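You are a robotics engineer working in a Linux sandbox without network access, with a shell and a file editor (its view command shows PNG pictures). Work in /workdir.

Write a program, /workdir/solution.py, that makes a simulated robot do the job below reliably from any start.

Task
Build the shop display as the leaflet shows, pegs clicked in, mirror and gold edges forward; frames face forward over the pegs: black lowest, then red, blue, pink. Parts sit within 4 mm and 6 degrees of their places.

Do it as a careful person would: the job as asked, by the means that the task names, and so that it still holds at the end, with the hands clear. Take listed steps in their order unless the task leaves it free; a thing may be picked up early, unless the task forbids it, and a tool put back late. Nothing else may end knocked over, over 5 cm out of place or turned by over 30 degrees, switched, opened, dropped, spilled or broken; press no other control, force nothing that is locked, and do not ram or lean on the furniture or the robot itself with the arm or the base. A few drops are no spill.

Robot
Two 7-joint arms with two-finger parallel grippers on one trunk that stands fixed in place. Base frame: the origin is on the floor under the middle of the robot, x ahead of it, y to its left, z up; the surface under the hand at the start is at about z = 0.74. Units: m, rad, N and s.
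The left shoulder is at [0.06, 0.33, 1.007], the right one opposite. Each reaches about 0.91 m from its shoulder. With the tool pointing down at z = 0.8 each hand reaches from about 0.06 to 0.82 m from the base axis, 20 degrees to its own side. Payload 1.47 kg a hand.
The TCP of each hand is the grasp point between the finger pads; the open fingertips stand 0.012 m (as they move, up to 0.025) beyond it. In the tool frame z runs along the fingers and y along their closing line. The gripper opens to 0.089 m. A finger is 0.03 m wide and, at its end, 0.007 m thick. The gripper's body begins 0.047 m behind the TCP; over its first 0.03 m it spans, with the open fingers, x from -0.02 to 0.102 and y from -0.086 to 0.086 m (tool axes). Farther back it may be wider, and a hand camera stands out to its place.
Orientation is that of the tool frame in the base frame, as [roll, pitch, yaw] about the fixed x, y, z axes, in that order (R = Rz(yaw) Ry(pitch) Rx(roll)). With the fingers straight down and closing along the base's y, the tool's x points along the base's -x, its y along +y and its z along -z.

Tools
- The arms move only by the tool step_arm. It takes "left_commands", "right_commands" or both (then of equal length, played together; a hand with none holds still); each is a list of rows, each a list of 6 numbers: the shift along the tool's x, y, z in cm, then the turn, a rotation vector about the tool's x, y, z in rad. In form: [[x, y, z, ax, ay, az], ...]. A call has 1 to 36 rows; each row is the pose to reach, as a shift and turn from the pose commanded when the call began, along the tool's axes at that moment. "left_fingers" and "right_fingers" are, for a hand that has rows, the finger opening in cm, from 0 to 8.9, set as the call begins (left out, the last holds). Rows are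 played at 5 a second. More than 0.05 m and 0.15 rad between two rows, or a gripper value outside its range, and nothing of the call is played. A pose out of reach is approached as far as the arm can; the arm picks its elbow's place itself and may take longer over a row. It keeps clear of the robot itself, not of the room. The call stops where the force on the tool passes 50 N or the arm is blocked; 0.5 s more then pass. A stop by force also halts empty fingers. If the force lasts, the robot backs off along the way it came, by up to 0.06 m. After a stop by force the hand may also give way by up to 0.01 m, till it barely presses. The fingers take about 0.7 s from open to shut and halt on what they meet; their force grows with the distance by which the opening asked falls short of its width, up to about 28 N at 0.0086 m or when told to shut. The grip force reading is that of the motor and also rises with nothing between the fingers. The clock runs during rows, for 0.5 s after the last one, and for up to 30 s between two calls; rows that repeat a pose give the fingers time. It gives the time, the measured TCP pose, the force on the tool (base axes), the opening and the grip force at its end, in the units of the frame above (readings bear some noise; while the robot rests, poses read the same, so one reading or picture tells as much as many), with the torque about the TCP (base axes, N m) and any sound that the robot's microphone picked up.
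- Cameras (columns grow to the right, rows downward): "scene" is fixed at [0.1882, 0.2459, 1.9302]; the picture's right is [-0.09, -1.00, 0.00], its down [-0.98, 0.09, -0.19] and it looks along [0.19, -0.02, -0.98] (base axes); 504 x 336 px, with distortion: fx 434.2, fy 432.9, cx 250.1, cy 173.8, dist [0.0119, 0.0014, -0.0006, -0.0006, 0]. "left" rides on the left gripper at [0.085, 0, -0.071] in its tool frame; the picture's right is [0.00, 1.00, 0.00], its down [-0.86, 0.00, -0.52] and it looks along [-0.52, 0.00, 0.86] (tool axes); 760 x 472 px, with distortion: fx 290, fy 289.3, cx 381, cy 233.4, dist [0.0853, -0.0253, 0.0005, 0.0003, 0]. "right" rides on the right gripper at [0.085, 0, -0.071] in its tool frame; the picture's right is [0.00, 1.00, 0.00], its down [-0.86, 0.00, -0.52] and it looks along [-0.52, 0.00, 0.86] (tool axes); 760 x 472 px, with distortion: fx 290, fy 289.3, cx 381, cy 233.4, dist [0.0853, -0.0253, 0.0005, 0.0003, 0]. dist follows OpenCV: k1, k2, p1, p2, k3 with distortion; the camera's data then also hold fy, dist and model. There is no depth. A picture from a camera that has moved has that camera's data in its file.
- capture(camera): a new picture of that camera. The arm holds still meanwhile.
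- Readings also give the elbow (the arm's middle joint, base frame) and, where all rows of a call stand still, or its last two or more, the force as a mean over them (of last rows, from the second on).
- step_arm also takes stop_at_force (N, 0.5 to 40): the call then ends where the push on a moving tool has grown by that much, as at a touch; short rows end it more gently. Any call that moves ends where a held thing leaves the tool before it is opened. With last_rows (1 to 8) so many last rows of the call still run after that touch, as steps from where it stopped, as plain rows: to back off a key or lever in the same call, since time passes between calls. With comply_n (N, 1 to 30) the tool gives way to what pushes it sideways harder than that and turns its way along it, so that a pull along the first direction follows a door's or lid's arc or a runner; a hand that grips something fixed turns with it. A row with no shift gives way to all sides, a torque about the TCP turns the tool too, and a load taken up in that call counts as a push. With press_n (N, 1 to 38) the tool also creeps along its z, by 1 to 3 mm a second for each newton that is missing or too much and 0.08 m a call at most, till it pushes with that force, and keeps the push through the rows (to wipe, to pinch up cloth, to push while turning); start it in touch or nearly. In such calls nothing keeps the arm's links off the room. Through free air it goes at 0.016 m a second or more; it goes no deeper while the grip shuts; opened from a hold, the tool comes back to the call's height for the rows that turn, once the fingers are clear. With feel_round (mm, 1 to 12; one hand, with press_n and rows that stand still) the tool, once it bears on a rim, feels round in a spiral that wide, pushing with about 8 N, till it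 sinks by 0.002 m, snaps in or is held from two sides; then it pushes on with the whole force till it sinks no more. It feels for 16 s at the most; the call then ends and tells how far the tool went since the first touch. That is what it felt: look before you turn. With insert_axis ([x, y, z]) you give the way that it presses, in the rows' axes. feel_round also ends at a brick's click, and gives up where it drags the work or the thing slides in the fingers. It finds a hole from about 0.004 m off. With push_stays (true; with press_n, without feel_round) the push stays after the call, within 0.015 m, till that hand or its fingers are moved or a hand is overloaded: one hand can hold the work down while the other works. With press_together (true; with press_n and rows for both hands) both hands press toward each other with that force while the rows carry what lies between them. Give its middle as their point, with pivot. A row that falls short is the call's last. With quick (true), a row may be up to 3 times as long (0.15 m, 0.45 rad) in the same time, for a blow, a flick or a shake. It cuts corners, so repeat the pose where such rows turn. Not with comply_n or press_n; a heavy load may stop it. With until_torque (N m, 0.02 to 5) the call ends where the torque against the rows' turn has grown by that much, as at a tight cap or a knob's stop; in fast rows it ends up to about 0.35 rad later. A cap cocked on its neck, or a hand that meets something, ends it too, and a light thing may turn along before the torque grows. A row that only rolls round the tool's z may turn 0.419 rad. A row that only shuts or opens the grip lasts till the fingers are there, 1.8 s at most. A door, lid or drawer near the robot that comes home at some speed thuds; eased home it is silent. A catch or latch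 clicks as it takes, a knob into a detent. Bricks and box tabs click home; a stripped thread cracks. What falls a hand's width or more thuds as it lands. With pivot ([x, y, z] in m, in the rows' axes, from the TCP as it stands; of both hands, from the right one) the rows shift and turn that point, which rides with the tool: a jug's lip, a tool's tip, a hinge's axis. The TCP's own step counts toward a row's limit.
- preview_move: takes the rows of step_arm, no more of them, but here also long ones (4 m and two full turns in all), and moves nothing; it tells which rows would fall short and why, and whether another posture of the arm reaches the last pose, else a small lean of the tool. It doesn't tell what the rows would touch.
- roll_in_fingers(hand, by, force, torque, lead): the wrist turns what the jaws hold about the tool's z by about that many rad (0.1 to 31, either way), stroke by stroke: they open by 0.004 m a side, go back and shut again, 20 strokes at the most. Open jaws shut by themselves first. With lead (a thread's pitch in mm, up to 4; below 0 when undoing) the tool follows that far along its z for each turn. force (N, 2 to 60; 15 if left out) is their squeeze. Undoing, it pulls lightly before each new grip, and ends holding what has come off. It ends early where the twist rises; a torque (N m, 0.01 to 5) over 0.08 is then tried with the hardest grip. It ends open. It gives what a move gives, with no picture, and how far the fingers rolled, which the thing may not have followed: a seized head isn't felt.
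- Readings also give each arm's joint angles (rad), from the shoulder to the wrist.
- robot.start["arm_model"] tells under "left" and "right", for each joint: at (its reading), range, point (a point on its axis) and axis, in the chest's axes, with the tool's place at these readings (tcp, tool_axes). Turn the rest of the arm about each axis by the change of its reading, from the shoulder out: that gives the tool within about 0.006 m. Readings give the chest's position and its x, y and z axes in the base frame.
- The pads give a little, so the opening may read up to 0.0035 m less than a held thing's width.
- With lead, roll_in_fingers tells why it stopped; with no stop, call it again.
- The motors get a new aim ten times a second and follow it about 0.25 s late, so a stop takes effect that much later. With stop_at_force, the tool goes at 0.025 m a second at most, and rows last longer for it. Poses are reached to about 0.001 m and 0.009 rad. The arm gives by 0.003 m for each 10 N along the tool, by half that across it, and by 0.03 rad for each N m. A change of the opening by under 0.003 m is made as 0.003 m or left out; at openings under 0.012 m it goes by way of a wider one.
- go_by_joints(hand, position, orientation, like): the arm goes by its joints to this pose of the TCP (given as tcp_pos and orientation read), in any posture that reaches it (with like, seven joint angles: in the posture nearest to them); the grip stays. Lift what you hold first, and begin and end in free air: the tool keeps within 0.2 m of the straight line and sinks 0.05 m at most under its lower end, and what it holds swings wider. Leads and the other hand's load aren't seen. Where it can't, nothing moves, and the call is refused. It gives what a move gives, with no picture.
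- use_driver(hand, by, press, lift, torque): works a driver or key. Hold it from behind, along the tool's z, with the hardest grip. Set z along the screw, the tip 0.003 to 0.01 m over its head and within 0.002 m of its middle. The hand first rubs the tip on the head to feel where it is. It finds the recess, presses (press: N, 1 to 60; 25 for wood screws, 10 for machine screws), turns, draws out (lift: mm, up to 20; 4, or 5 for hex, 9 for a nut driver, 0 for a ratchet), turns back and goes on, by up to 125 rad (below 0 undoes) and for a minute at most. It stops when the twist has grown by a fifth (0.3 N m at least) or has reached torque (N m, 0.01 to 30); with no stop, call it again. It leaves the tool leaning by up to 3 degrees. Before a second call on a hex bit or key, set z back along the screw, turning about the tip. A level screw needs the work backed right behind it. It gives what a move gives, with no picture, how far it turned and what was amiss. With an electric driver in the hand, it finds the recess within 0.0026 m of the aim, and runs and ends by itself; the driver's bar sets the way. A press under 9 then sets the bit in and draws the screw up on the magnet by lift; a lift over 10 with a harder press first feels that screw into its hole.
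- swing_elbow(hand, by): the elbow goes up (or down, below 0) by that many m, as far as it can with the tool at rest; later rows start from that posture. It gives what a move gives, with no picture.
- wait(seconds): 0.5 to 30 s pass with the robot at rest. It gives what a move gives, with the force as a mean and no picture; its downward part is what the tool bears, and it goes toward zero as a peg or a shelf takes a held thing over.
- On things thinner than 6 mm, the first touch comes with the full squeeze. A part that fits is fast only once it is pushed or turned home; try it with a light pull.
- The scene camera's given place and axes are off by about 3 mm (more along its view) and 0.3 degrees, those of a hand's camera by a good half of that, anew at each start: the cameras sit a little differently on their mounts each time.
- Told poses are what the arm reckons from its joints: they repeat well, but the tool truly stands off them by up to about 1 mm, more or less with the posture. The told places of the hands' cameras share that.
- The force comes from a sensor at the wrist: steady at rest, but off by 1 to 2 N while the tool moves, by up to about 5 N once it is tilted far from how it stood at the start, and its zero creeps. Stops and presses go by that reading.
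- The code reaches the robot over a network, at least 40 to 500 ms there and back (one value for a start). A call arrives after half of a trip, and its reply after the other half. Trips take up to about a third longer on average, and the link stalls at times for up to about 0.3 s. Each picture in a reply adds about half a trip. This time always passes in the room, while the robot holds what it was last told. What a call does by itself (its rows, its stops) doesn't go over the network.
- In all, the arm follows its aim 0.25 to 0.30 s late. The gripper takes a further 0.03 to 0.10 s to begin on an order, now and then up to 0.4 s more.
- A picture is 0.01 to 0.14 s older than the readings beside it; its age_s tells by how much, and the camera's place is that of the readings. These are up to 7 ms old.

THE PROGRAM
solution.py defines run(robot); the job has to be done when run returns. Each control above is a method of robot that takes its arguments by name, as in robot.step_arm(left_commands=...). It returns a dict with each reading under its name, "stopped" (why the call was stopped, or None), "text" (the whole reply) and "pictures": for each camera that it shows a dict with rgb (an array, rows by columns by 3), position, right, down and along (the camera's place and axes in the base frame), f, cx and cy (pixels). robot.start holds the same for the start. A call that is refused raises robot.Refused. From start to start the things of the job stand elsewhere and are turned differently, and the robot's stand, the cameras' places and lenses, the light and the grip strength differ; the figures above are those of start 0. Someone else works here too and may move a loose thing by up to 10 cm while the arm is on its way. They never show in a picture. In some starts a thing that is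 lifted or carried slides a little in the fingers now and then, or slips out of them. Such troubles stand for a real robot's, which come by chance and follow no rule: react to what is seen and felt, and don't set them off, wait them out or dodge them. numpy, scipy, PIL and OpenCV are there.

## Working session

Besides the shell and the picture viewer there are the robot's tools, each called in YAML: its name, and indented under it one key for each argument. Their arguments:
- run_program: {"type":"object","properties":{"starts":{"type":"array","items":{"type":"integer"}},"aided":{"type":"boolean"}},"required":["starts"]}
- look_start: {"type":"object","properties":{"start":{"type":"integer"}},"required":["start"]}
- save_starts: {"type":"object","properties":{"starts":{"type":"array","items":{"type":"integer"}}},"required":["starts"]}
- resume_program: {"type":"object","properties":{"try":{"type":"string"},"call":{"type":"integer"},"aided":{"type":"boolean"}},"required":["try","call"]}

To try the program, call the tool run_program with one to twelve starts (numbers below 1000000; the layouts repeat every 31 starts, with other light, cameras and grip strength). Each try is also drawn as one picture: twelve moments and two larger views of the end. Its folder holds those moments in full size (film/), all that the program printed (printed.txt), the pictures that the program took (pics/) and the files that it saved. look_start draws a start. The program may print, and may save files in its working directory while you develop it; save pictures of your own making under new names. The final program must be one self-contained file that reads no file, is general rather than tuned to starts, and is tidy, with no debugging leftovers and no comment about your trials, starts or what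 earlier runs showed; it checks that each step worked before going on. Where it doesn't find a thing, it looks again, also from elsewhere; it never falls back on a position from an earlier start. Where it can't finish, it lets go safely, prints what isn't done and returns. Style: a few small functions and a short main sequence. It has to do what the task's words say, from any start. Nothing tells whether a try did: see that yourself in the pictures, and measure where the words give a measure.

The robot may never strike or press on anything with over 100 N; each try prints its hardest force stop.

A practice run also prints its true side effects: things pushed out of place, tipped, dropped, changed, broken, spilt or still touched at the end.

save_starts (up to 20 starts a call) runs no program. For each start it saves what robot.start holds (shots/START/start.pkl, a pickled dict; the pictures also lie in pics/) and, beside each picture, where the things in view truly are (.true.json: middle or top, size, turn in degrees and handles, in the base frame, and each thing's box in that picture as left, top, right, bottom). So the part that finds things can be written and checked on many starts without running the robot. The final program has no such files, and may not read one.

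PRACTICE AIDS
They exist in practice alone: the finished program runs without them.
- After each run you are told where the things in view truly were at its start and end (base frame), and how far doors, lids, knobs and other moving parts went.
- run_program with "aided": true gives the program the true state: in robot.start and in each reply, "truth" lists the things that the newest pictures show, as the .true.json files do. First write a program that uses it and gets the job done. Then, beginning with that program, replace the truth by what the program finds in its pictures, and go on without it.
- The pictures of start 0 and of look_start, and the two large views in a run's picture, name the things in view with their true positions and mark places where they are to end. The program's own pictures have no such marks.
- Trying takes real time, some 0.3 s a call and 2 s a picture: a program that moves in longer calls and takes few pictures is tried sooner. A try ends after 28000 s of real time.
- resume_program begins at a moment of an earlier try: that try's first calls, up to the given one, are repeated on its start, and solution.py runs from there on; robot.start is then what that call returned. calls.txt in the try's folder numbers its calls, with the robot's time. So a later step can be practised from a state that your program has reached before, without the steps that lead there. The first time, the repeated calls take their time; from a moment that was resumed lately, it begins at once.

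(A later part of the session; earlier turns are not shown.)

```bash
cd /workdir && cat src/c_arms.py src/d_parts.py
```

```text
# ---------------------------------------------------------------- the arms

CURVE = np.array([[math.comb(5, k) * t ** k * (1 - t) ** (5 - k) for k in range(6)] for t in np.linspace(0, 1, 49)])


class Trouble(Exception):
    """A step has not worked."""


class NoWay(Trouble):
    """A hand can't get to a pose."""


class Chain:
    """The joints of one arm: where they put the tool, and which angles reach a pose."""
    EASY = np.array([1.1, -0.3, -0.7, 2.0, 0, 1.3, 0])
    PULL = np.array([0, 0.15, 0.08, 0, 0.05, 0, 0])

    def __init__(self, model, chest):
        self.zero = np.array(model['at'])
        self.points, self.axes = place(chest, np.array(model['point'])), unit(model['axis'] @ chest[:3, :3].T)
        self.tool = chest @ pose(model['tcp'], turn_of(np.transpose(model['tool_axes'])))
        self.low, self.high = np.transpose(model['range']) + [[0.15], [-0.15]]
        self.low[3] = 0.5
        self.twists = np.zeros((7, 1, 4, 4))
        self.twists[:, 0, :3] = np.dstack([np.cross(np.eye(3), self.axes[:, None]), np.cross(self.points, self.axes)])

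    def forward(self, joints):
        """The tool's pose, and a point and the axis of each joint."""
        angles = (joints - self.zero).T[..., None, None]
        turns = np.eye(4) + np.sin(angles) * self.twists + (1 - np.cos(angles)) * (self.twists @ self.twists)
        frames = np.stack(list(itertools.accumulate(turns, np.matmul)), 1)
        points, axes = (np.einsum('njab,jb->nja', frames[..., :3, :3], v) for v in (self.points, self.axes))
        return frames[:, -1] @ self.tool, points + frames[..., :3, 3], axes

    def solve(self, tools, near=None):
        """Angles with the elbow up, and whether they reach each pose with room left in all joints."""
        joints = np.broadcast_to(self.EASY if near is None else near, (len(tools), 7)).copy()
        for stage in range(24):
            now, points, axes = self.forward(joints)
            errors = np.c_[(tools - now)[:, :3, 3], 0.3 * (tools - now)[:, :3, 2]]
            slopes = np.dstack([np.cross(axes, now[:, None, :3, 3] - points), 0.3 * np.cross(axes, now[:, None, :3, 2])])
            drift = self.PULL * (self.EASY - joints) * (near is None and stage < 16)
            left = errors[..., None] - slopes.swapaxes(1, 2) @ drift[..., None]
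            steps = (slopes @ np.linalg.solve(slopes.swapaxes(1, 2) @ slopes + 4e-4 * np.eye(6), left))[..., 0] + drift
            steps /= np.maximum(1, np.abs(steps).max(1, keepdims=True) / 0.5)
            joints = np.clip(joints + steps, self.low, self.high)
        roll = np.arctan2((np.cross(now[:, :3, 0], tools[:, :3, 0]) * axes[:, 6]).sum(1), (now * tools)[:, :3, 0].sum(1))
        joints[:, 6] = (joints[:, 6] + roll + math.pi) % (2 * math.pi) - math.pi
        return joints, (length(errors) < 1.5 * MM) & (np.abs(joints[:, 6]) < self.high[6])

    def links(self, joints):
        """Cubes along the arm from the shoulder to the gripper."""
        tools, points, _ = self.forward(joints)
        upper, lower = np.linspace(points[:, 1], points[:, 3], 3), np.linspace(points[:, 3], points[:, 4], 5)[1:]
        cubes = joined(box('white', half, half, half) for half in (60, 60, 65, 60, 55, 50, 52, 45, 40))
        centres = np.stack([*upper, *lower, place(tools, -0.25 * Z), place(tools, -0.19 * Z)], 1)
        cubes = np.tile(cubes, (len(joints), 1))
        cubes['pose'][..., :3, 3] = centres
        return cubes


def strain(joints):
    """A cost for a nearly stretched arm, and for a wrist that is nearly straight or near the end of its turn."""
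    return np.maximum(0, np.c_[1 - joints[:, 3], 0.5 - joints[:, 5], np.abs(joints[:, 6]) - 2.5]) @ (4, 1.5, 3)


def straight(start, end, step):
    turn = turn_of(inverse(start) @ end)
    count = math.ceil(max(length((end - start)[:3, 3]) / step, length(turn) / min(0.12, 4 * step), 1))
    shares = np.linspace(0, 1, count + 1)[1:, None]
    return pose(shares * (end - start)[:3, 3]) @ start @ pose(turn=shares * turn)


def offset(a, b, point=np.zeros(3)):
    """How far a point of a body lies apart in two poses, and the angle between them."""
    return length(place(a, point) - place(b, point)), length(turn_of(inverse(a) @ b))


class Arm:
    """One arm with its gripper and camera. Rows count from the commanded pose, which is kept as its aim."""
    GIVE = 0.4 * MM

    def __init__(self, robot, side):
        self.robot, self.side, self.sign = robot, side, 1 if side == 'left' else -1
        start, picture = robot.start, robot.start['pictures'][side]
        self.chain = Chain(start['arm_model'][side], pose_of(*start['chest axes'], start['chest position']))
        self.read(start)
        self.aim, self.gain, self.held, self.grip, self.clicks = self.pose, 1, None, None, 0
        self.mount = inverse(self.pose) @ pose_of(*(picture[key] for key in ('right', 'down', 'along', 'position')))
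        self.rest = pointing_down(0.3, 0.62 * self.sign, 1.12)

    def read(self, reply):
        at, angles, joints, self.width, force = (reply[f'{self.side}_{name}'] for name in (
            'tcp_pos', 'orientation', 'joint angles', 'gripper_width', 'force'))
        self.pose = pose(at, Rotation.from_euler('xyz', angles).as_rotvec())
        self.joints, self.force = np.array(joints), np.array(force)

    def parked(self):
        return offset(self.aim, self.rest)[0] < 0.02

    def hand(self):
        """The gripper and what it holds, in the tool frame."""
        load = [moved(self.held.kind.shape.boxes, self.grip)] if self.held else []
        return joined([gripper(self.width), *load])

    def boxes(self):
        return joined([moved(self.hand(), self.pose), self.chain.links(self.joints[None])[0]])

    def astray(self):
        """Whether the arm has worked itself into a posture far from the one that its moves are planned with."""
        elbows = self.chain.forward(np.r_[self.chain.solve(self.aim[None])[0], [self.joints]])[1][:, 3]
        return length(elbows[0] - elbows[1]) > 0.15 or np.abs(self.joints[[0, 2]]).max() > 2.2

    def straighten(self):
        with contextlib.suppress(self.robot.Refused):
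            self.read(self.robot.go_by_joints(hand=self.side, position=self.aim[:3, 3].tolist(),
                                              orientation=Rotation.from_matrix(self.aim[:3, :3]).as_euler('xyz').tolist(),
                                              like=self.chain.solve(self.aim[None])[0][0].tolist()))

    def play(self, poses, opening=None, **options):
        """Goes through the poses, and tells whether it was stopped short. Raises Trouble if the load is lost on the way."""
        if opening is not None:
            options[f'{self.side}_fingers'] = 100 * min(opening, 0.089)
        for first in range(0, len(poses), 36):
            steps = inverse(self.aim) @ poses[first:first + 36]
            options[f'{self.side}_commands'] = np.c_[100 * steps[:, :3, 3], turn_of(steps)].tolist()
            reply = self.robot.step_arm(**options)
            self.read(reply)
            stopped = bool(reply['stopped']) or 'out of reach' in reply['text']
            self.aim = self.pose if stopped else self.aim @ steps[-1]
            self.clicks += 'snap' in reply['text']
            if stopped:
                break
        if self.held:
            self.check_load(reply)
        return stopped

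    def check_load(self, reply):
        if 'left the tool' in reply['text']:
            self.read(self.robot.wait(seconds=1))
        thing, thing.pose = self.held, self.pose @ self.grip
        if self.width < 1.5 * MM:
            self.held, thing.fallen, thing.lost, thing.pose = None, True, True, lowered(thing)
            raise Trouble(f'the {thing.kind.name} slipped out of the fingers')

    def through(self, goals, step):
        return np.concatenate([straight(a, b, step) for a, b in zip([self.aim, *goals], goals)])

    def shift(self, by, step=0.015):
        self.play(self.through([pose(by) @ self.aim], step))

    def creep(self, goals, step, force):
        """Goes slowly from goal to goal, and tells whether it has met something with that force."""
        return self.play(self.through(goals, step), stop_at_force=force)

    def follow(self, path, opening):
        """Goes along a route and tells whether it got to the end. If it didn't, it goes back the way it came."""
        path = np.r_[self.through(path[:1], 0.04), path[1:]]
        trail = np.r_[[self.aim], path]
        if self.play(path, opening):
            done = sum(offset(trail, self.pose) * np.array([[1], [0.3]])).argmin()
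            self.play(self.through(trail[max(done - 1, 0)::-1], 0.045))
            return False
        if offset(self.pose, self.aim)[0] > 2 * MM:
            self.aim = pose((self.pose - self.aim)[:3, 3]) @ self.aim
        return True

    def set_fingers(self, opening):
        self.play(np.array([self.aim] * 2), opening)

    def feel_down(self, force):
        """Presses down and feels round for the opening; then eases off until the hand no longer presses."""
        idle, down = self.force[2], (-self.aim[2, :3]).tolist()
        if not self.play(np.array([self.aim] * 5), press_n=force, feel_round=3, insert_axis=down):
            self.shift(max(0, self.force[2] - idle) * self.GIVE * Z)
            self.aim = pose((self.pose - self.aim)[:3, 3]) @ self.aim

    def route(self, goal, obstacles):
        """Poses along a curve to the goal that keeps clear of the obstacles, or None.

        Ever higher arches are tried first. Then the best of them is bent at random, with less and less room demanded.
        """
        last, reached = self.chain.solve(goal[None])
        ends, hand = np.r_[[self.joints], last], self.hand()
        guides, near = np.array([self.aim, goal])[[0, 0, 1, 1]], ends[[0, 0, 1, 1]]
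        heights = guides[:, 2, 3] - guides[:, 2, 3].min()
        arches = [np.outer(np.maximum(0, rise - heights), Z) for rise in (0, 0.03, 0.06, 0.1, 0.15, 0.2, 0.27)]
        least, best = math.inf, None
        for ease in np.linspace(1, 0.3, 150) if reached[0] else ():
            shifts = arches.pop(0) if arches else best + RANDOM.normal(size=(4, 3)) * 0.05 * (RANDOM.random((4, 1)) < 0.6)
            joints = CURVE @ np.r_[ends[:1], np.c_[self.chain.solve(pose(shifts) @ guides, near)[0][:, :6], near[:, 6]], ends[1:]]
            path = self.chain.forward(joints)[0]
            gaps = clearance(np.hstack([moved(hand, path), self.chain.links(joints)]), obstacles)
            away = np.array([sum(offset(path, end) * np.array([[1], [0.1]])) for end in guides[1:3]])
            lack, eased = (np.minimum(0.02 * k, (gaps[[0, -1], None] - 2 * MM + 0.15 * k * away).min(0)) - gaps for k in (1, ease))
            if eased.max() <= 0:
                return np.r_[self.paced(joints, path, away.min(0)), goal[None]]
            if np.maximum(0, lack).sum() < least:
                least, best = np.maximum(0, lack).sum(), shifts
        return None

    def paced(self, joints, path, away):
        """Poses along a path, as far apart as rows may be, but closer near its ends."""
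        rows = (offset(path[:-1], path[1:]) / np.array([[0.044], [0.13]])).max(0)
        rows = np.r_[0, np.cumsum(rows * (1 + 1.5 * np.exp(-away[1:] / 0.03)))]
        marks = np.linspace(0, rows[-1], math.ceil(rows[-1]) + 2)[1:]
        return self.chain.forward(np.transpose([np.interp(marks, rows, angles) for angles in joints.T]))[0]

    def picture(self):
        return self.robot.capture(camera=self.side)['pictures'][self.side]

    def view(self, picture, tool, in_the_way=()):
        return View(picture, tool @ self.mount, joined([moved(gripper(self.width)[:-1], tool), *in_the_way]), self.gain)

    def calibrate(self, pictures):
        """Takes the camera's brightness from the green top and its true mount from the open fingers."""
        red, green, blue = np.concatenate([picture['rgb'][::4, ::4].reshape(-1, 3) for picture in pictures]).T.astype(float)
        self.gain = (160 / np.percentile(green[(green > 1.35 * red) & (green > 1.05 * blue) & (green > 50)], 75)) ** 0.8
        self.mount = calibrated(self.mount, [View(picture, self.mount, joined([]), self.gain) for picture in pictures], self.width)


def raised(where, height):
    return pose(height * Z) @ where


def lowered(thing):
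    """The pose of a thing if it went straight down to the bench."""
    return raised(thing.pose, TABLE - corners(thing.boxes())[..., 2].min())


def pointing_down(x, y, z, outward=0):
    return pose((x, y, z), -outward * Y) @ pose(turn=math.pi * X)


# ---------------------------------------------------------------- how each part is held and where it goes

GRASP = np.dtype([('tool', float, (4, 4)), ('entry', float, (4, 4)), ('at', float, 3), ('width', float), ('opening', float),
                  ('cost', float), ('taking', BOX, 15), ('leaving', BOX, 15)])
RELEASE = 7 * MM


def swept_hand(width, opening):
    """The room that the gripper needs to go from one opening to the other."""
    hand = joined([gripper(opening), gripper(width)[:2]])
    hand['half'][6:-2] += 2 * MM
    return hand


def pinches(at, across, down, width, depth, cost=0, tilts=(0, 22, -22, 45, -45, 62, -62), lean=(0, 0, 0), spare=12):
    """Grasps about a point of a part (mm, degrees): the pads close across it and reach so deep beyond it.

    Each tilt turns the tool about its closing line. With a lean, the fingers come round the part askew, and
    the part turns to them as they close.
    """
    at, width, depth, opening = np.multiply(at, MM), width * MM, depth * MM, min(width + spare, 88) * MM
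    grasps = []
    for tilt, side in itertools.product(np.radians(tilts), (1, -1)):
        sin, cos, back = abs(math.sin(tilt)) + 1e-9, math.cos(tilt), np.cross(across, down) * (1 if tilt >= 0 else -1)
        along, edge = cos * down - sin * back, cos * back + sin * down
        corner = at + depth * down + back * (min(depth * cos / sin, 0.03 * cos) - min(depth * sin / cos, 0.03 * sin)) / 2
        tool = pose_of(np.cross(side * across, along), side * across, along, corner - 0.015 * edge - tip_of(width) * along)
        entry = turn_about(at, np.radians(lean)) @ tool
        grasps.append((tool, entry, at, width, opening, cost + tilt ** 2 + length(np.radians(lean)) * 5,
                       moved(swept_hand(width, opening), entry), moved(swept_hand(width, width + RELEASE), tool)))
    return np.array(grasps, GRASP)


def panel_grasps():
    faces = [pinches(at, X, -Z, 5, depth, cost) for at, depth, cost in (
        ((0, 20, 78), 22, 0), ((0, 20, 80), 12, 0.5), ((0, 64, 100), 20, 1), ((0, -14, 54), 14, 1.5))]
    edges = [pinches(at, across, way * X, width, 1.3, cost, (0, 25, -25, 45, -45)) for way in (1, -1)
             for at, across, width, cost in (((0, -36, 33.5), Z, 67, 1), ((0, 100, 140), Y, 22, 4), ((0, -86, 19.5), Z, 39, 5))]
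    return faces + edges


def shelf_grasps():
    deep = [pinches((x, 0, 2.5), Y, way * Z, 48, 9, abs(x) / 50, spare=14) for way in (1, -1) for x in (0, 28, -28, 68, -68)]
    flat = [pinches((x, 0, 2.5), Y, way * Z, 48, 1.3, 2 + abs(x) / 50, (0, 25, -25, 45, -45)) for way in (1, -1) for x in (0, 45, -45)]
    leaning = [pinches((0, 0, 2.5), Y, way * Z, 48, 6, 0.5, (0, 22, -22), (lean, 0, 0), 16) for way in (1, -1) for lean in (10, -10)]
    faces = [pinches((x, -14 * way, 2.5), Z, way * Y, 5, 10, 3, (0, 45, -45)) for way in (1, -1) for x in (0, 55, -55)]
    return deep + flat + leaning + faces


def peg_grasps():
    upright = [pinches((0, 0, 15), across, -Z, 13, depth, cost, (0,)) for across in (X, Y) for depth, cost in ((7.5, 0), (4.5, 1))]
    by_stem = [pinches((0, 0, -5.5), X, -Y, 13, 5.2, 0, (0,))]
    lying = [pinches((0, 0, 11), across, -Y, width, 5.2, cost, (0, 25, -25, 45, -45, 60, -60), (0, lean, 0), 16)
             for across, width, cost in ((X, 13, 0), (Z, 21, 1)) for lean in (0, 22, -22)]
    return upright + by_stem + lying


def mirror_grasps():
    faces = [pinches((x, 0, 88), Y, -Z, 4, 14, abs(x) / 60) for x in (0, 40, -40)]
    ends = [pinches((72 * way, 0, 70), Y, -way * X, 4, 12, 2, (0, 22, -22, 40, -40)) for way in (1, -1)]
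    return faces + ends + [pinches((0, 0, 116.5), X, way * Y, 60, 0.8, 2, (0,)) for way in (1, -1)]


def sign_grasps(long, thick, high):
    faces = [pinches((x * long, 0, high - below), Y, -Z, thick, depth, abs(x) + cost)
             for x in (0, 0.3, -0.3) for below, depth, cost in ((10, high - 24, 0), (4, 3, 1.5))]
    leaning = [pinches((x * long, 0, high - 12), Y, -Z, thick, 8, abs(x), (0, 30, -30), (lean, 0, 0), 14 + 0.35 * abs(lean))
               for x in (0, 0.3, -0.3) for lean in (25, -25, 45, -45) if thick > 10]
    edges = [pinches((x * long, 0, high / 2), Z, way * Y, high, thick / 2 - 1.2, 1 + abs(x), (0, 25, -25, 45, -45))
             for x in (0, 0.3, -0.3) for way in (1, -1)]
    return faces + leaning + edges + [pinches((0.3 * way * long, 0, 8), Y, Z, thick, 6, 2, (0, 45, -45)) for way in (1, -1)]


def frame_grasps():
    top = [pinches((x, y, 30), Y, -Z, width, depth, cost, spare=10)
           for x, y, width, depth, cost in ((32, 5.5, 19, 16, 0.3), (0, 7, 24, 8, 1), (-36, 9.5, 28, 14, 1))]
    end = [pinches((x, 4, 24), Y, -Z, width, 10, cost, tilts, spare=11)
           for x, width, cost, tilts in ((54, 15.5, -1, (-35, -50, -65)), (64, 13.5, -0.5, (-62, -68, -75)))]
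    leaning = [pinches((x, y, 28), Y, -Z, width, 8, 1, (0, 30, -30), (lean, 0, 0), 12 + 0.35 * abs(lean))
               for x, y, width in ((36, 5, 18), (-36, 9.5, 28)) for lean in (25, -25, 45, -45)]
    fallen = [pinches((x, y, 23.3), Z, way * Y, 45.7, depth, 2, (0, 25, -25))
              for x in (34.4, -34.4) for way, y, depth in ((-1, -3, 0.6), (1, -2.5, 5))]
    return top + end + leaning + fallen


@dataclass(eq=False)
class Kind:
    """A sort of thing: its shape, how it can lie, how it is held, and how it goes into its seat."""
    name: str
    shape: Shape
    lies: tuple = ((0, 0, 0),)  # The turns (degrees) in which it rests on the bench; it is put aside in the first.
    twins: tuple = ((0, 0, 0),)  # The turns that leave it as it is.
    grasps: list = ()
    depth: float = 0  # How far it sinks into or over what takes it (mm).
    sidestep: float = 0  # How far in front of its seat it comes down (mm).
    push: float = 12  # The force to feel it home with; none for what is only set down.
    wobble: float = 0.008  # How much it may stand askew between the pads.

    def __post_init__(self):
        turns = pose(turn=np.radians(self.lies))
        self.resting = pose(np.outer(TABLE - place(turns, self.shape.corners)[..., 2].min(1), Z)) @ turns
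        self.twins = np.array([turn_about(self.shape.centre, turn) for turn in np.radians(self.twins)])
        self.face = np.eye(3)[np.ptp(self.shape.corners, axis=0).argmin()]
        self.hull = box('grey', *np.c_[self.shape.corners.min(0), self.shape.corners.max(0)] / MM)
        grasps = np.concatenate([np.zeros(0, GRASP), *self.grasps])
        self.grasps = grasps[clearance(grasps['taking'][:, :-2], self.shape.boxes) > 2 * MM] if len(grasps) else grasps


FLAT, TWO_SIDED = ((90, 0, 0), (-90, 0, 0)), ((0, 0, 0), (0, 0, 180))
KINDS = {kind.name: kind for kind in (
    Kind('plinth', PLINTH),
    Kind('side panel', PANEL, ((0, 90, 0), (0, -90, 0)), grasps=panel_grasps(), depth=12),
    Kind('shelf', SHELF, grasps=shelf_grasps(), depth=5, sidestep=4),
    Kind('peg', PEG, FLAT[:1], [(0, 0, turn) for turn in range(0, 360, 30)], peg_grasps(), depth=5),
    Kind('mirror', MIRROR, FLAT, grasps=mirror_grasps(), depth=34),
    Kind('header', HEADER, ((0, 0, 0), *FLAT), TWO_SIDED, sign_grasps(150, 12, 40), depth=12),
    Kind('name plate', PLATE, FLAT, TWO_SIDED, sign_grasps(100, 4, 34), depth=10),
    *(Kind(f'{paint} frame', shape, ((0, 0, 0), (90, 0, 0), (-75, 0, 0)), grasps=frame_grasps(), depth=16, push=0, wobble=0.08)
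      for paint, shape in FRAMES.items()))}


@dataclass(eq=False)
class Thing:
    kind: Kind
    pose: np.ndarray
    lost: bool = False
    fallen: bool = False
    missing: bool = False

    def __post_init__(self):
        self.origin, self.shunned = self.pose, np.zeros((2, len(self.kind.grasps)))

    def boxes(self):
        return moved(self.kind.shape.boxes, self.pose)

    def centre(self):
        return place(self.pose, self.kind.shape.centre)


@dataclass(eq=False)
class Seat:
    """A place in the display, in the plinth's frame, with the seats that bear it and the thing that is in it."""
    kind: Kind
    at: np.ndarray
    on: list
    thing: Thing = None
    clicked: bool = True

    def __post_init__(self):
        self.shunned = np.zeros((2, len(self.kind.grasps)))


def leaflet_seats():
    """The plinth's seat and then all others in the order of the leaflet."""
    def seat(name, at, *on):
        return Seat(KINDS[name], pose(np.multiply(at, MM)), list(on))

    plinth = seat('plinth', (0, 0, 0))
    panels = [seat('side panel', (x, 9, 8), plinth) for x in (78, -78)]
    shelves = [seat('shelf', (0, 50 * k - 77, 42 + 28 * k), *panels) for k in range(4)]
    pegs = [seat('peg', (0, 50 * k - 88, 42 + 28 * k), shelves[k]) for k in range(4)]
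    mirror = seat('mirror', (0, 109, 124), *panels)
    signs = [seat('header', (0, 109, 224), mirror), seat('name plate', (0, -116, 10), plinth)]
    frames = [seat(f'{paint} frame', (0, 50 * k - 86.3, 47 + 28 * k), shelves[k], pegs[k]) for k, paint in enumerate(FRAMES)]
    return [plinth, *panels, *shelves, *pegs, mirror, *signs, *frames]
```

```bash
cd /workdir && cat src/e_bench.py src/f_plans.py
```

```text
# ---------------------------------------------------------------- keeping track of the bench

TOP = box('table', (-300, 1500), 1500, (0, TABLE / MM))
BASES = joined(box('white', (-10, 130), (y - 70, y + 70), (0, 910)) for y in (-330, 330))
SEEN = 0.3  # The share of its edges from which a thing counts as seen.
STOCK = (  # Things that are looked for together, each with its place in the group (mm).
    [(KINDS['plinth'], (0, 0, 0))],
    [(Kind('mirror rack', MIRROR_RACK), (0, 0, 0)), (KINDS['mirror'], (0, 0, 4)), (KINDS['name plate'], (0, -72, 6))],
    [(Kind('panel rack', PANEL_RACK), (0, 0, 0)), *((KINDS['side panel'], (x, 0, 4)) for x in (-24, 24))],
    [(Kind('rails', RAILS), (0, 0, 0)), *((KINDS['shelf'], (0, 78 * k - 117, 12)) for k in range(4))],
    [(Kind('leaflet', LEAFLET), (0, 0, 0))],
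    [(Kind('carton', CARTON), (0, 0, 0))],
    [(Kind('dish', DISH), (0, 0, 0))])
SINGLES = ['header', *(f'{paint} frame' for paint in FRAMES), *['peg'] * 4]
IN_RACK = {'header': pose((0, 0, TABLE + 6 * MM)), 'peg': pose((0, 0, TABLE + 12 * MM))}


@functools.cache
def shape_of(*seats):
    return Shape(*(moved(seat.kind.shape.boxes, seat.at) for seat in seats))


class Bench:
    """The arms, the things as they were last seen, and the seats of the display."""

    def __init__(self, robot):
        self.arms = [Arm(robot, side) for side in ('left', 'right')]
        self.seats, self.things, self.outline, self.site = leaflet_seats(), [], None, None

    @property
    def plinth(self):
        return self.seats[0].thing

    def other(self, arm):
        return self.arms[arm is self.arms[0]]

    def built(self):
        return [seat for seat in self.seats if seat.thing]

    def parts(self):
        return [thing for thing in self.things if len(thing.kind.grasps)]

    def loose(self, kind=None):
        """The parts that are not in the display yet, of one kind or of all; those in sight and near come first."""
        seated = [seat.thing for seat in self.seats]
        things = [thing for thing in self.parts() if thing not in seated and kind in (None, thing.kind)]
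        return sorted(things, key=lambda thing: (thing.lost, thing.pose[0, 3]))

    def boxes(self, *without):
        return joined(thing.boxes() for thing in self.things if thing not in without and not thing.missing)

    def obstacles(self, arm):
        return joined([TOP, BASES, self.boxes(*(each.held for each in self.arms)), self.other(arm).boxes()])

    def sighted(self, thing):
        """The shape by which a thing is seen, and the boxes of all else. The plinth is seen with what is built on it."""
        if thing is not self.plinth:
            return thing.kind.shape, self.boxes(thing)
        firm = [seat for seat in self.built() if seat.kind.push]
        return shape_of(*firm), self.boxes(*(seat.thing for seat in firm))

    def note(self, thing, where):
        thing.pose, thing.lost, thing.missing = where, False, False
        if thing is self.plinth:
            for seat in self.built():
                seat.thing.pose = where @ seat.at

    def enter(self, seat, thing):
        seat.thing, thing.pose = thing, self.plinth.pose @ seat.at

    def look(self, arm):
        other = self.other(arm)
        return arm.view(arm.picture(), arm.pose, [moved(gripper(other.width), other.pose)])

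    def move(self, arm, goal, opening=None):
        """Takes a hand to a pose in free air. Its fingers narrow on the way, but widen only there."""
        change, path = 0 if opening is None else opening - arm.width, arm.route(goal, self.obstacles(arm))
        if path is None or not arm.follow(path, opening if change < -MM else None):
            raise NoWay(f'the {arm.side} hand found no way')
        if change > MM:
            arm.set_fingers(opening)

    def park(self, arm):
        """Takes an arm out of the way, with its wrist turned no more than need be."""
        if not arm.parked():
            joints = np.c_[arm.chain.solve(arm.rest[None])[0][:, :6], np.clip(arm.joints[6], -2.4, 2.4)]
            self.move(arm, arm.chain.forward(joints)[0][0])
        if arm.astray() and not arm.held:
            arm.straighten()

    def travel(self, arm, goal, opening=None):
        for each in (self.other(arm), arm):
            if not each.held and (each is not arm or arm.astray()):
                self.park(each)
        self.move(arm, goal, opening)


def overview(bench):
    """Views of the whole bench from high above it, by each empty hand; later ones are taken from other places."""
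    views, first = [], bench.outline is None
    for arm, inner, outer in zip(bench.arms[::-1], (-0.03, 0.25), (-0.28, 0.55)):
        shots = []
        for x, y, outward in () if arm.held else ((0.42, outer, 0.4), (0.66, outer, 0.65), (0.66, inner, 0.65), (0.42, inner, 0.4)):
            aside = 0 if first else RANDOM.uniform(-0.12, 0.12)
            with contextlib.suppress(NoWay):
                bench.travel(arm, pointing_down(x, y + aside, 1.1, outward), 0.089)
                shots.append((arm.picture(), arm.pose))
        if first:
            arm.calibrate([picture for picture, _ in shots])
        views += [arm.view(*shot) for shot in shots]
    return views


def levelled(shape, where, rest, level=TABLE):
    """The pose nearest to this one in which a shape rests in this way on a top at this height."""
    up, drop = where[:3, :3] @ rest[2, :3], level - TABLE + (place(rest, shape.centre) - place(where, shape.centre))[2]
    return nudged(where, shape.centre, np.r_[drop * Z, unit(np.cross(up, Z)) * math.acos(min(1, up[2]))])


def settled(bench, thing, where):
    """The pose in which a thing lies exactly on the top below it, if it nearly does."""
    shape, rests, slack = thing.kind.shape, thing.kind.resting, 1 if thing.fallen else 3
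    if shape is PEG and abs(where[2, 2]) < 0.9:
        where = where @ pose(turn=math.atan2(where[2, 0], where[2, 1]) * -Z)
    centre = place(where, shape.centre)
    level = centre[2] - cast(centre, -Z[None], joined([TOP, bench.boxes(thing, *bench.loose())]))[0][0]
    flat = levelled(shape, where, rests[np.argmax(rests[:, 2, :3] @ where[2, :3])], max(level, TABLE))
    drop = (place(flat, shape.centre) - centre)[2]
    return flat if offset(flat, where)[1] < slack * (0.05 + 1.5 * MM / shape.size) and -3.3 * MM < drop / slack < 1.7 * MM else where


def survey(bench, views):
    """Finds all things; those that don't show are marked as lost, to be looked for again."""
    bench.outline = bench_outline(views)

    def search(shape, resting, area):
        play = Play(shape.size / 20, 0.2, MM, 0.004)
        found = find(shape, views, bench.boxes(), resting[None], play, lambda points: within(area, points) > -0.01)
        return replace(found, pose=levelled(shape, found.pose, resting))

    groups = {}
    for enough in (0.6, 0.5, SEEN, -1):
        for group in (group for group in STOCK if group[0][0].name not in groups):
            places = [pose(np.multiply(at, MM)) for _, at in group]
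            shape = Shape(*(moved(kind.shape.boxes, at) for (kind, _), at in zip(group, places)))
            found = search(shape, pose(TABLE * Z), bench.outline)
            if found.share * min(1, found.matched / 40) > enough:
                things = [Thing(kind, found.pose @ at, enough < 0) for (kind, _), at in zip(group, places)]
                groups[group[0][0].name], bench.things = things[0], bench.things + things
    bench.seats[0].thing, rack = groups['plinth'], groups['mirror rack']
    for name in SINGLES:
        thing, area = Thing(KINDS[name], None), cv2.convexHull(corners(rack.boxes())[0, :, :2].astype('f4'))[:, 0]
        found = search(thing.kind.shape, thing.kind.resting[0], bench.outline)
        if name in IN_RACK and (found.share < SEEN or within(area, found.pose[:3, 3]) > 0):
            racked = search(thing.kind.shape, IN_RACK[name], area)
            found = racked if racked.share > 0.7 * found.share else found
        thing.pose, thing.lost = settled(bench, thing, found.pose), found.share < SEEN
        bench.things.append(thing)


def track(bench, thing, views, far=0.006):
    """Measures a thing again near its last place, and tells whether it is there."""
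    shape, others = bench.sighted(thing)
    starts = [settled(bench, thing, thing.pose)] if thing is bench.plinth else [thing.pose, turned_round(shape, thing.pose)]
    lift, tilt = (8 * MM, 3 * MM) if thing.fallen else (0.25 * MM, 0.3 * MM)
    roam = Play(far, 4 * MM / shape.size + far, *((3 * MM, 0.1) if thing.fallen else (0, 0)))
    found = refit(shape, views, others, starts, Play(3 * MM, 6 * MM / shape.size, lift, tilt / shape.size), roam)
    if found.share > SEEN:
        bench.note(thing, found.pose if thing is bench.plinth else settled(bench, thing, found.pose))
    return found.share > SEEN


def track_held(bench, arm, aside=None):
    """Measures how the held thing sits between the pads, where it may have slid, and gives the views.

    The other hand looks at it from aside as well if that is asked for or, unless it is declined, in doubt.
    """
    thing, views = arm.held, [bench.look(arm)]
    shape, wobble, others, expected = thing.kind.shape, thing.kind.wobble, bench.boxes(thing), arm.pose @ arm.grip
    slack = min(2.5 * MM, shape.size / 20)
    firm, free, roam = (Play(shift, shift / shape.size, wobble * 0.04, wobble, arm.pose[:3, 1]) for shift in (0.3 * MM, slack, 7 * MM))
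    stayed, slid = (fit(shape, views, others, expected, play) for play in (firm, free))
    found = slid if slid.share > stayed.share + 0.04 else stayed
    if aside or aside is None and (found.share < 1.5 * SEEN or offset(found.pose, expected, shape.centre)[0] > 1.3 * slack):
        with contextlib.suppress(Trouble):
            views.append(look_at(bench, place(expected, shape.corners), 0.15 + shape.size / 2, views))
            found = refit(shape, views, others, [expected], free, roam)
            bench.park(bench.other(arm))
    if found.share > SEEN:
        thing.pose, arm.grip = found.pose, inverse(arm.pose) @ found.pose
    return views


def look_at(bench, points, distance, earlier):
    """A view of these points from a side that shows them and that the earlier views were not taken from."""
    centre, count, choices = points.mean(0), 300, []
    points = RANDOM.permutation(points)[:24]
    sizes, axes = np.linalg.svd(points - centre)[1:]
    faces = unit(1 / (sizes + MM))[:, None] * axes
    leans = RANDOM.normal(size=(count, 3)) * (0.4, 0.4, 0)
    turns = pose(turn=leans) @ pose(turn=np.outer(RANDOM.uniform(0, 2 * math.pi, count), Z)) @ pointing_down(0, 0, 0)
    sights = np.outer(distance + 0.14 * RANDOM.random(count) ** 3, unit(Z - 0.15 * Y))
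    for arm in (arm for arm in bench.arms if not arm.held):
        other = bench.other(arm)
        obstacles = joined([TOP, BASES, bench.boxes(), *[other.boxes()] * bool(other.held)])
        tools = pose(centre - place(turns @ arm.mount, sights[:, None])[:, 0]) @ turns
        (joints, reached), eyes = arm.chain.solve(tools), place(tools, arm.mount[:3, 3])
        reached &= clearance(np.hstack([moved(arm.hand(), tools), arm.chain.links(joints)]), obstacles) > 0.025
        for tool, angles, eye, cost in zip(tools[reached], joints[reached], eyes[reached], strain(joints[reached])):
            way, far = unit(eye - centre), length(eye - centre)
            hidden = np.mean(cast(eye, points - eye, obstacles)[0] < 1 - 0.025 / far)
            alike = sum(max(0, 0.9 - length(way - unit(view.camera[:3, 3] - centre))) for view in earlier)
            cost += 0.4 * (np.abs(angles - arm.joints).max() + 3 * arm.parked()) + 3 * far / distance
            choices.append((cost + 6 * hidden + 5 * alike + 2 * abs(way[2] - 0.8) - 4 * length(faces @ way), arm, tool))
    for _, arm, tool in sorted(choices, key=lambda choice: choice[0])[:4]:
        with contextlib.suppress(NoWay):
            bench.travel(arm, tool)
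            return bench.look(arm)
    raise Trouble('no place to look from')


def look_round(bench, points, distance, count=2):
    views = []
    for _ in range(count):
        views.append(look_at(bench, points, distance, views))
    return views


def tumbled(kind, highest):
    """Ways in which a dropped thing may lie: flat on the bench or a rack, or askew on other things."""
    count = 600
    askew = RANDOM.random((count, 1)) < 0.5
    poses = pose(turn=RANDOM.normal(size=(count, 3)) * 0.5 * askew) @ RANDOM.choice(np.r_[kind.resting, [np.eye(4)]], count)
    levels = np.where(RANDOM.random(count) < 0.7, TABLE + RANDOM.choice((0, 0, 0.018), count), RANDOM.uniform(TABLE, highest, count))
    return pose(np.outer(levels - place(poses, kind.shape.corners)[..., 2].min(1), Z)) @ poses


def seek(bench, thing):
    """Looks for a lost thing round its last place, then all over the bench, and makes sure of it from nearby."""
    shape, others = bench.sighted(thing)
    last, before = np.r_[thing.centre()[:2], TABLE + 0.02], thing.pose
    for radius, fallen in ((0.16, thing.fallen), (2, thing.fallen), (0.3, True), (2, True)):
        thing.fallen = fallen and thing is not bench.plinth
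        views = overview(bench) if radius > 1 else look_round(bench, last + SIGNS * (0.05, 0.05, 0), 0.2 + radius * 0.7)
        near = others[length(others['pose'][:, :2, 3] - last[:2]) < radius]
        resting = tumbled(thing.kind, corners(near)[..., 2].max(initial=TABLE)) if thing.fallen else np.array([before])
        play = Play(shape.size / 20, 0.2, *((0.01, 0.3) if thing.fallen else (MM, 0.004)))
        found = find(shape, views, others, resting, play,
                     lambda points: (length(points[:, :2] - last[:2]) < radius) & (within(bench.outline, points) > -0.02))
        if found.share > 0.6 * SEEN:
            thing.pose = found.pose
            if track(bench, thing, look_round(bench, place(found.pose, shape.corners), 0.15 + shape.size / 2)):
                return
            thing.pose = before
    thing.missing = True
    raise Trouble(f'the {thing.kind.name} is nowhere to be seen')


# ---------------------------------------------------------------- choosing hands and grasps

HOVER = 0.05
HANDOVER_COST, ASIDE_COST = 7, 5


@dataclass
class Hold:
    arm: Arm
    grasp: np.void


@dataclass
class Plan:
    """How a thing is picked, and either where it is put aside or how it gets to its seat."""
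    cost: float = math.inf
    first: Hold = None
    spot: np.ndarray = None
    twin: np.ndarray = None
    second: Hold = None
    meeting: np.ndarray = None


def way_out(tools):
    """The steepest way up along the pads."""
    return unit(Z - tools[..., 2:3, 1] * tools[..., :3, 1] - 0.02 * tools[..., :3, 2])


def hold_costs(arms, places, grasps, taking, obstacles):
    """By arm, place and grasp: the cost of taking or leaving a part there; infinite where the hand can't."""
    tools = (places[:, None] @ grasps['entry' if taking else 'tool']).reshape(-1, 4, 4)
    hands = moved(grasps['taking' if taking else 'leaving'], places[:, None]).reshape(len(tools), -1)
    lowest = hands['pose'][..., 2, 3] - (np.abs(hands['pose'][..., 2, :3]) * hands['half']).sum(-1)
    live, gaps, ways = np.flatnonzero(lowest.min(1) > TABLE + 0.5 * MM), np.full(len(tools), 6 * MM), way_out(tools)
    for rise in (0, 0.008, 0.018, 0.032, HOVER):
        if len(live):
            gaps[live] = np.minimum(gaps[live], clearance(moved(hands[live], pose(rise * ways[live])), obstacles, 6 * MM))
            live = live[gaps[live] > 0.5 * MM]
    costs = np.full((len(arms), len(tools)), math.inf)
    for row, arm in zip(costs, arms if len(live) else ()):
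        joints, reached = arm.chain.solve(tools[live])
        above, reached_above = arm.chain.solve(pose(HOVER * ways[live]) @ tools[live], joints)
        reached &= reached_above & (clearance(arm.chain.links(joints), joined([TOP, obstacles]), MM) > 0)
        row[live[reached]] = (np.maximum(strain(joints), strain(above)) + 3 * (1 - gaps[live] / (6 * MM)) ** 2)[reached]
    return costs.reshape(len(arms), len(places), -1) + grasps['cost']


def cheapest(costs, count):
    """The indices of the lowest finite costs."""
    order = np.argsort(costs, axis=None)[:count]
    return list(zip(*np.unravel_index(order[np.isfinite(costs.ravel()[order])], costs.shape)))


class Seating:
    """For each arm and grasp: what it costs to get the held part into its seat, if need be by the other hand."""

    def __init__(self, bench, seat, site, obstacles):
        self.grasps, twins = seat.kind.grasps, seat.kind.twins
        costs = hold_costs(bench.arms, site @ seat.at @ twins, self.grasps, False, obstacles) + seat.shunned[:, None]
        self.twins, self.direct = twins[costs.argmin(1)], costs.min(1)
        self.costs, self.takers = self.direct.copy(), np.full(self.direct.shape, -1)
        square = np.abs(self.grasps['entry'] - self.grasps['tool']).max((1, 2)) < 1e-6
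        for hand, taker in cheapest(np.where(square, self.direct, math.inf), 24):
            gaps = clearance(self.grasps['leaving'], self.grasps['taking'][taker], 6 * MM)
            apart = self.grasps['tool'][:, :3, 2] @ self.grasps['tool'][taker, :3, 2] < 0.4
            costs = HANDOVER_COST + self.direct[hand, taker] + self.grasps['cost'] + 3 * (1 - gaps / (6 * MM)) ** 2
            better = apart & (gaps > MM) & (costs < self.costs[1 - hand])
            self.costs[1 - hand, better], self.takers[1 - hand, better] = costs[better], taker


def meeting_place(bench, thing, first, second):
    """A low pose of the part, over a clear piece of the bench, in which both hands can hold it; or None."""
    count, holds = 400, (first, second)
    backs = [-hold.grasp['tool'][:3, 2] for hold in holds]
    across = unit(backs[0] - backs[1]) * first.arm.sign
    up = unit(np.cross(np.cross(across, backs[0] + backs[1] + 0.01 * first.grasp['tool'][:3, 0]), across))
    upright = inverse(pose_of(np.cross(across, up), across, up, thing.kind.shape.centre))
    places = pose(RANDOM.uniform((0.33, -0.25, 0.79), (0.62, 0.25, 1.08), (count, 3)), RANDOM.normal(size=(count, 3)) * 0.35) @ upright
    obstacles, centres = joined([TOP, bench.boxes(thing)]), place(places, thing.kind.shape.centre)
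    below = moved(box('grey', 50, 50, (0, 100)), pose(centres * (1, 1, 0) + TABLE * Z))
    costs = 12 * centres[:, 2] - 30 * clearance(below, obstacles[1:], 0.06) + 30 * np.maximum(0, 0.15 - within(bench.outline, centres))
    costs[clearance(moved(thing.kind.shape.boxes, places), obstacles) < 0.025] = math.inf
    links = []
    for hold in holds:
        tools = places @ hold.grasp['tool']
        for back in (HOVER, 0):
            joints, reached = hold.arm.chain.solve(tools @ pose(-back * Z))
            bodies = np.hstack([moved(hold.grasp['taking'], pose(-back * tools[:, :3, 2]) @ places), hold.arm.chain.links(joints)])
            costs += np.where(reached & (clearance(bodies, obstacles) > 0.025), strain(joints) / 2, math.inf)
        links.append(bodies[:, -9:])
    return next((places[k] for k, in cheapest(costs, 30) if clearance(links[0][[k]], links[1][k])[0] > 0.02), None)


def plan_seating(bench, thing, picks, seating):
    for hand, grasp in cheapest(picks + seating.costs, 4):
        first, taker = Hold(bench.arms[hand], seating.grasps[grasp]), seating.takers[hand, grasp]
        plan = Plan((picks + seating.costs)[hand, grasp], first, twin=seating.twins[hand, grasp])
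        if taker >= 0:
            plan.second, plan.twin = Hold(bench.arms[1 - hand], seating.grasps[taker]), seating.twins[1 - hand, taker]
            plan.meeting = meeting_place(bench, thing, first, plan.second)
        if taker < 0 or plan.meeting is not None:
            return plan
    return Plan()


def free_spots(bench, thing, resting, obstacles, count):
    """Poses like the resting one on clear pieces of the bench, away from its edge."""
    hull, tries = thing.kind.hull, 25 * count
    at = RANDOM.uniform(np.r_[bench.outline.min(0), 0], (0.78, bench.outline[:, 1].max(), 0), (tries, 3))
    spots = pose(at, np.outer(RANDOM.uniform(0, 2 * math.pi, tries), Z)) @ pose(-resting[:3, 3] * (1, 1, 0)) @ resting
    spots = spots[within(bench.outline, place(spots, corners(hull)[0])).min(1) > 0.035]
    return spots[clearance(moved(hull, spots), obstacles) > 0.025][:count]


def plan_aside(bench, thing, picks, seating, later):
    """Puts a thing where it can be taken to its seat from, with the later obstacles round it."""
    now, grasps = bench.boxes(thing), thing.kind.grasps
    firsts = np.unique([grasp for row in picks for grasp, in cheapest(row, 8)])
    spots = free_spots(bench, thing, thing.kind.resting[0], joined([now, later]), 160)
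    if not len(firsts) or not len(spots):
        return Plan()
    puts = hold_costs(bench.arms, spots, grasps[firsts], False, now) + picks[:, None, firsts]
    keep = [k for k, in cheapest(puts.min((0, 2)) + 3 * RANDOM.random(len(spots)), 70)]
    from_above = grasps['entry'][:, :3, 2] @ spots[0, 2, :3] < -0.2
    seconds = np.unique([grasp for row in seating.costs for grasp, in cheapest(np.where(from_above, row, math.inf), 14)])
    if not keep or not len(seconds):
        return Plan()
    onward = (hold_costs(bench.arms, spots[keep], grasps[seconds], True, later) + seating.costs[:, None, seconds]).min((0, 2))
    edge = 20 * np.maximum(0, 0.12 - within(bench.outline, spots[keep, :3, 3]))
    costs = ASIDE_COST + puts[:, keep] + (onward + edge + length((spots[keep] - thing.pose)[:, :2, 3]))[:, None]
    for hand, spot, grasp in cheapest(costs, 1):
        return Plan(costs[hand, spot, grasp], Hold(bench.arms[hand], grasps[firsts[grasp]]), spots[keep[spot]])
    return Plan()


def pick_costs(bench, thing, obstacles):
    return hold_costs(bench.arms, thing.pose[None], thing.kind.grasps, True, obstacles)[:, 0] + thing.shunned


def best_plan(bench, thing, seating):
    obstacles = bench.boxes(thing)
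    picks = pick_costs(bench, thing, obstacles)
    plan = plan_seating(bench, thing, picks, seating)
    if plan.cost > picks.min() + ASIDE_COST + seating.costs.min() + 2:
        plan = min(plan, plan_aside(bench, thing, picks, seating, obstacles), key=lambda each: each.cost)
    return plan


def display_before(bench, seat, site):
    """The boxes of all that will stand in the display when this seat's turn comes."""
    return joined(moved(each.kind.shape.boxes, site @ each.at) for each in bench.seats[:bench.seats.index(seat)])


def reach_costs(bench, sites):
    """For each pose of the plinth: how much harder than need be the seats above the side panels are to reach."""
    costs, fixtures = np.zeros(len(sites)), bench.boxes(bench.plinth, *bench.parts())
    for seat in bench.seats[:2:-1]:
        grasps, live = seat.kind.grasps, np.isfinite(costs)
        grasps = grasps[clearance(moved(grasps['leaving'], seat.at), display_before(bench, seat, np.eye(4)), MM) > 0.5 * MM]
        grasps = grasps[np.argsort(grasps['cost'])[:60]]
        if live.any():
            costs[live] += hold_costs(bench.arms, sites[live] @ seat.at, grasps, False, fixtures).min((0, 2)) - grasps['cost'][0]
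    return costs


def swept_plinth(bench, site):
    """The room that the plinth needs on its way to a site."""
    return moved(bench.plinth.kind.hull, straight(bench.plinth.pose, site, 0.025)).ravel()


def choose_site(bench):
    """Where to build: None for where the plinth stands, or a nearer place if some seats are hard to reach from there."""
    here, count = settled(bench, bench.plinth, bench.plinth.pose), 2000
    stay = reach_costs(bench, here[None])[0]
    if stay < 5:
        return None
    steps = RANDOM.uniform((-0.22, -0.08, 0, 0, 0, -0.35), (0, 0.08, 0, 0, 0, 0.35), (count, 6)) * RANDOM.random((count, 1)) ** 0.5
    if bench.site is not None:
        steps[0] = np.r_[(bench.site - here)[:3, 3], turn_of(bench.site @ inverse(here))]
    ways = nudged(here, np.zeros(3), steps[:, None] * np.linspace(0.2, 1, 5)[:, None])
    sweeps, hull = moved(bench.plinth.kind.hull, ways)[..., 0], corners(bench.plinth.kind.hull)[0]
    free = clearance(sweeps, bench.boxes(bench.plinth, *bench.parts())) > 6 * MM
    free &= within(bench.outline, place(ways[:, -1], hull)).min(1) > 0.02
    order = np.argsort((steps[:, 0] + 0.08 * RANDOM.random(count)) - (np.arange(count) == 0))
    picked = order[free[order]][:400:5]
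    if not len(picked):
        return None
    crowd = sum(clearance(sweeps[picked], thing.boxes()) < 0.012 for thing in bench.loose() if not thing.lost)
    costs = reach_costs(bench, ways[picked, -1]) + 20 * length(steps[picked, :3]) + 12 * np.abs(steps[picked, 5]) + 2 * crowd
    return ways[picked[costs.argmin()], -1] if costs.min() + 3 < stay else None
```

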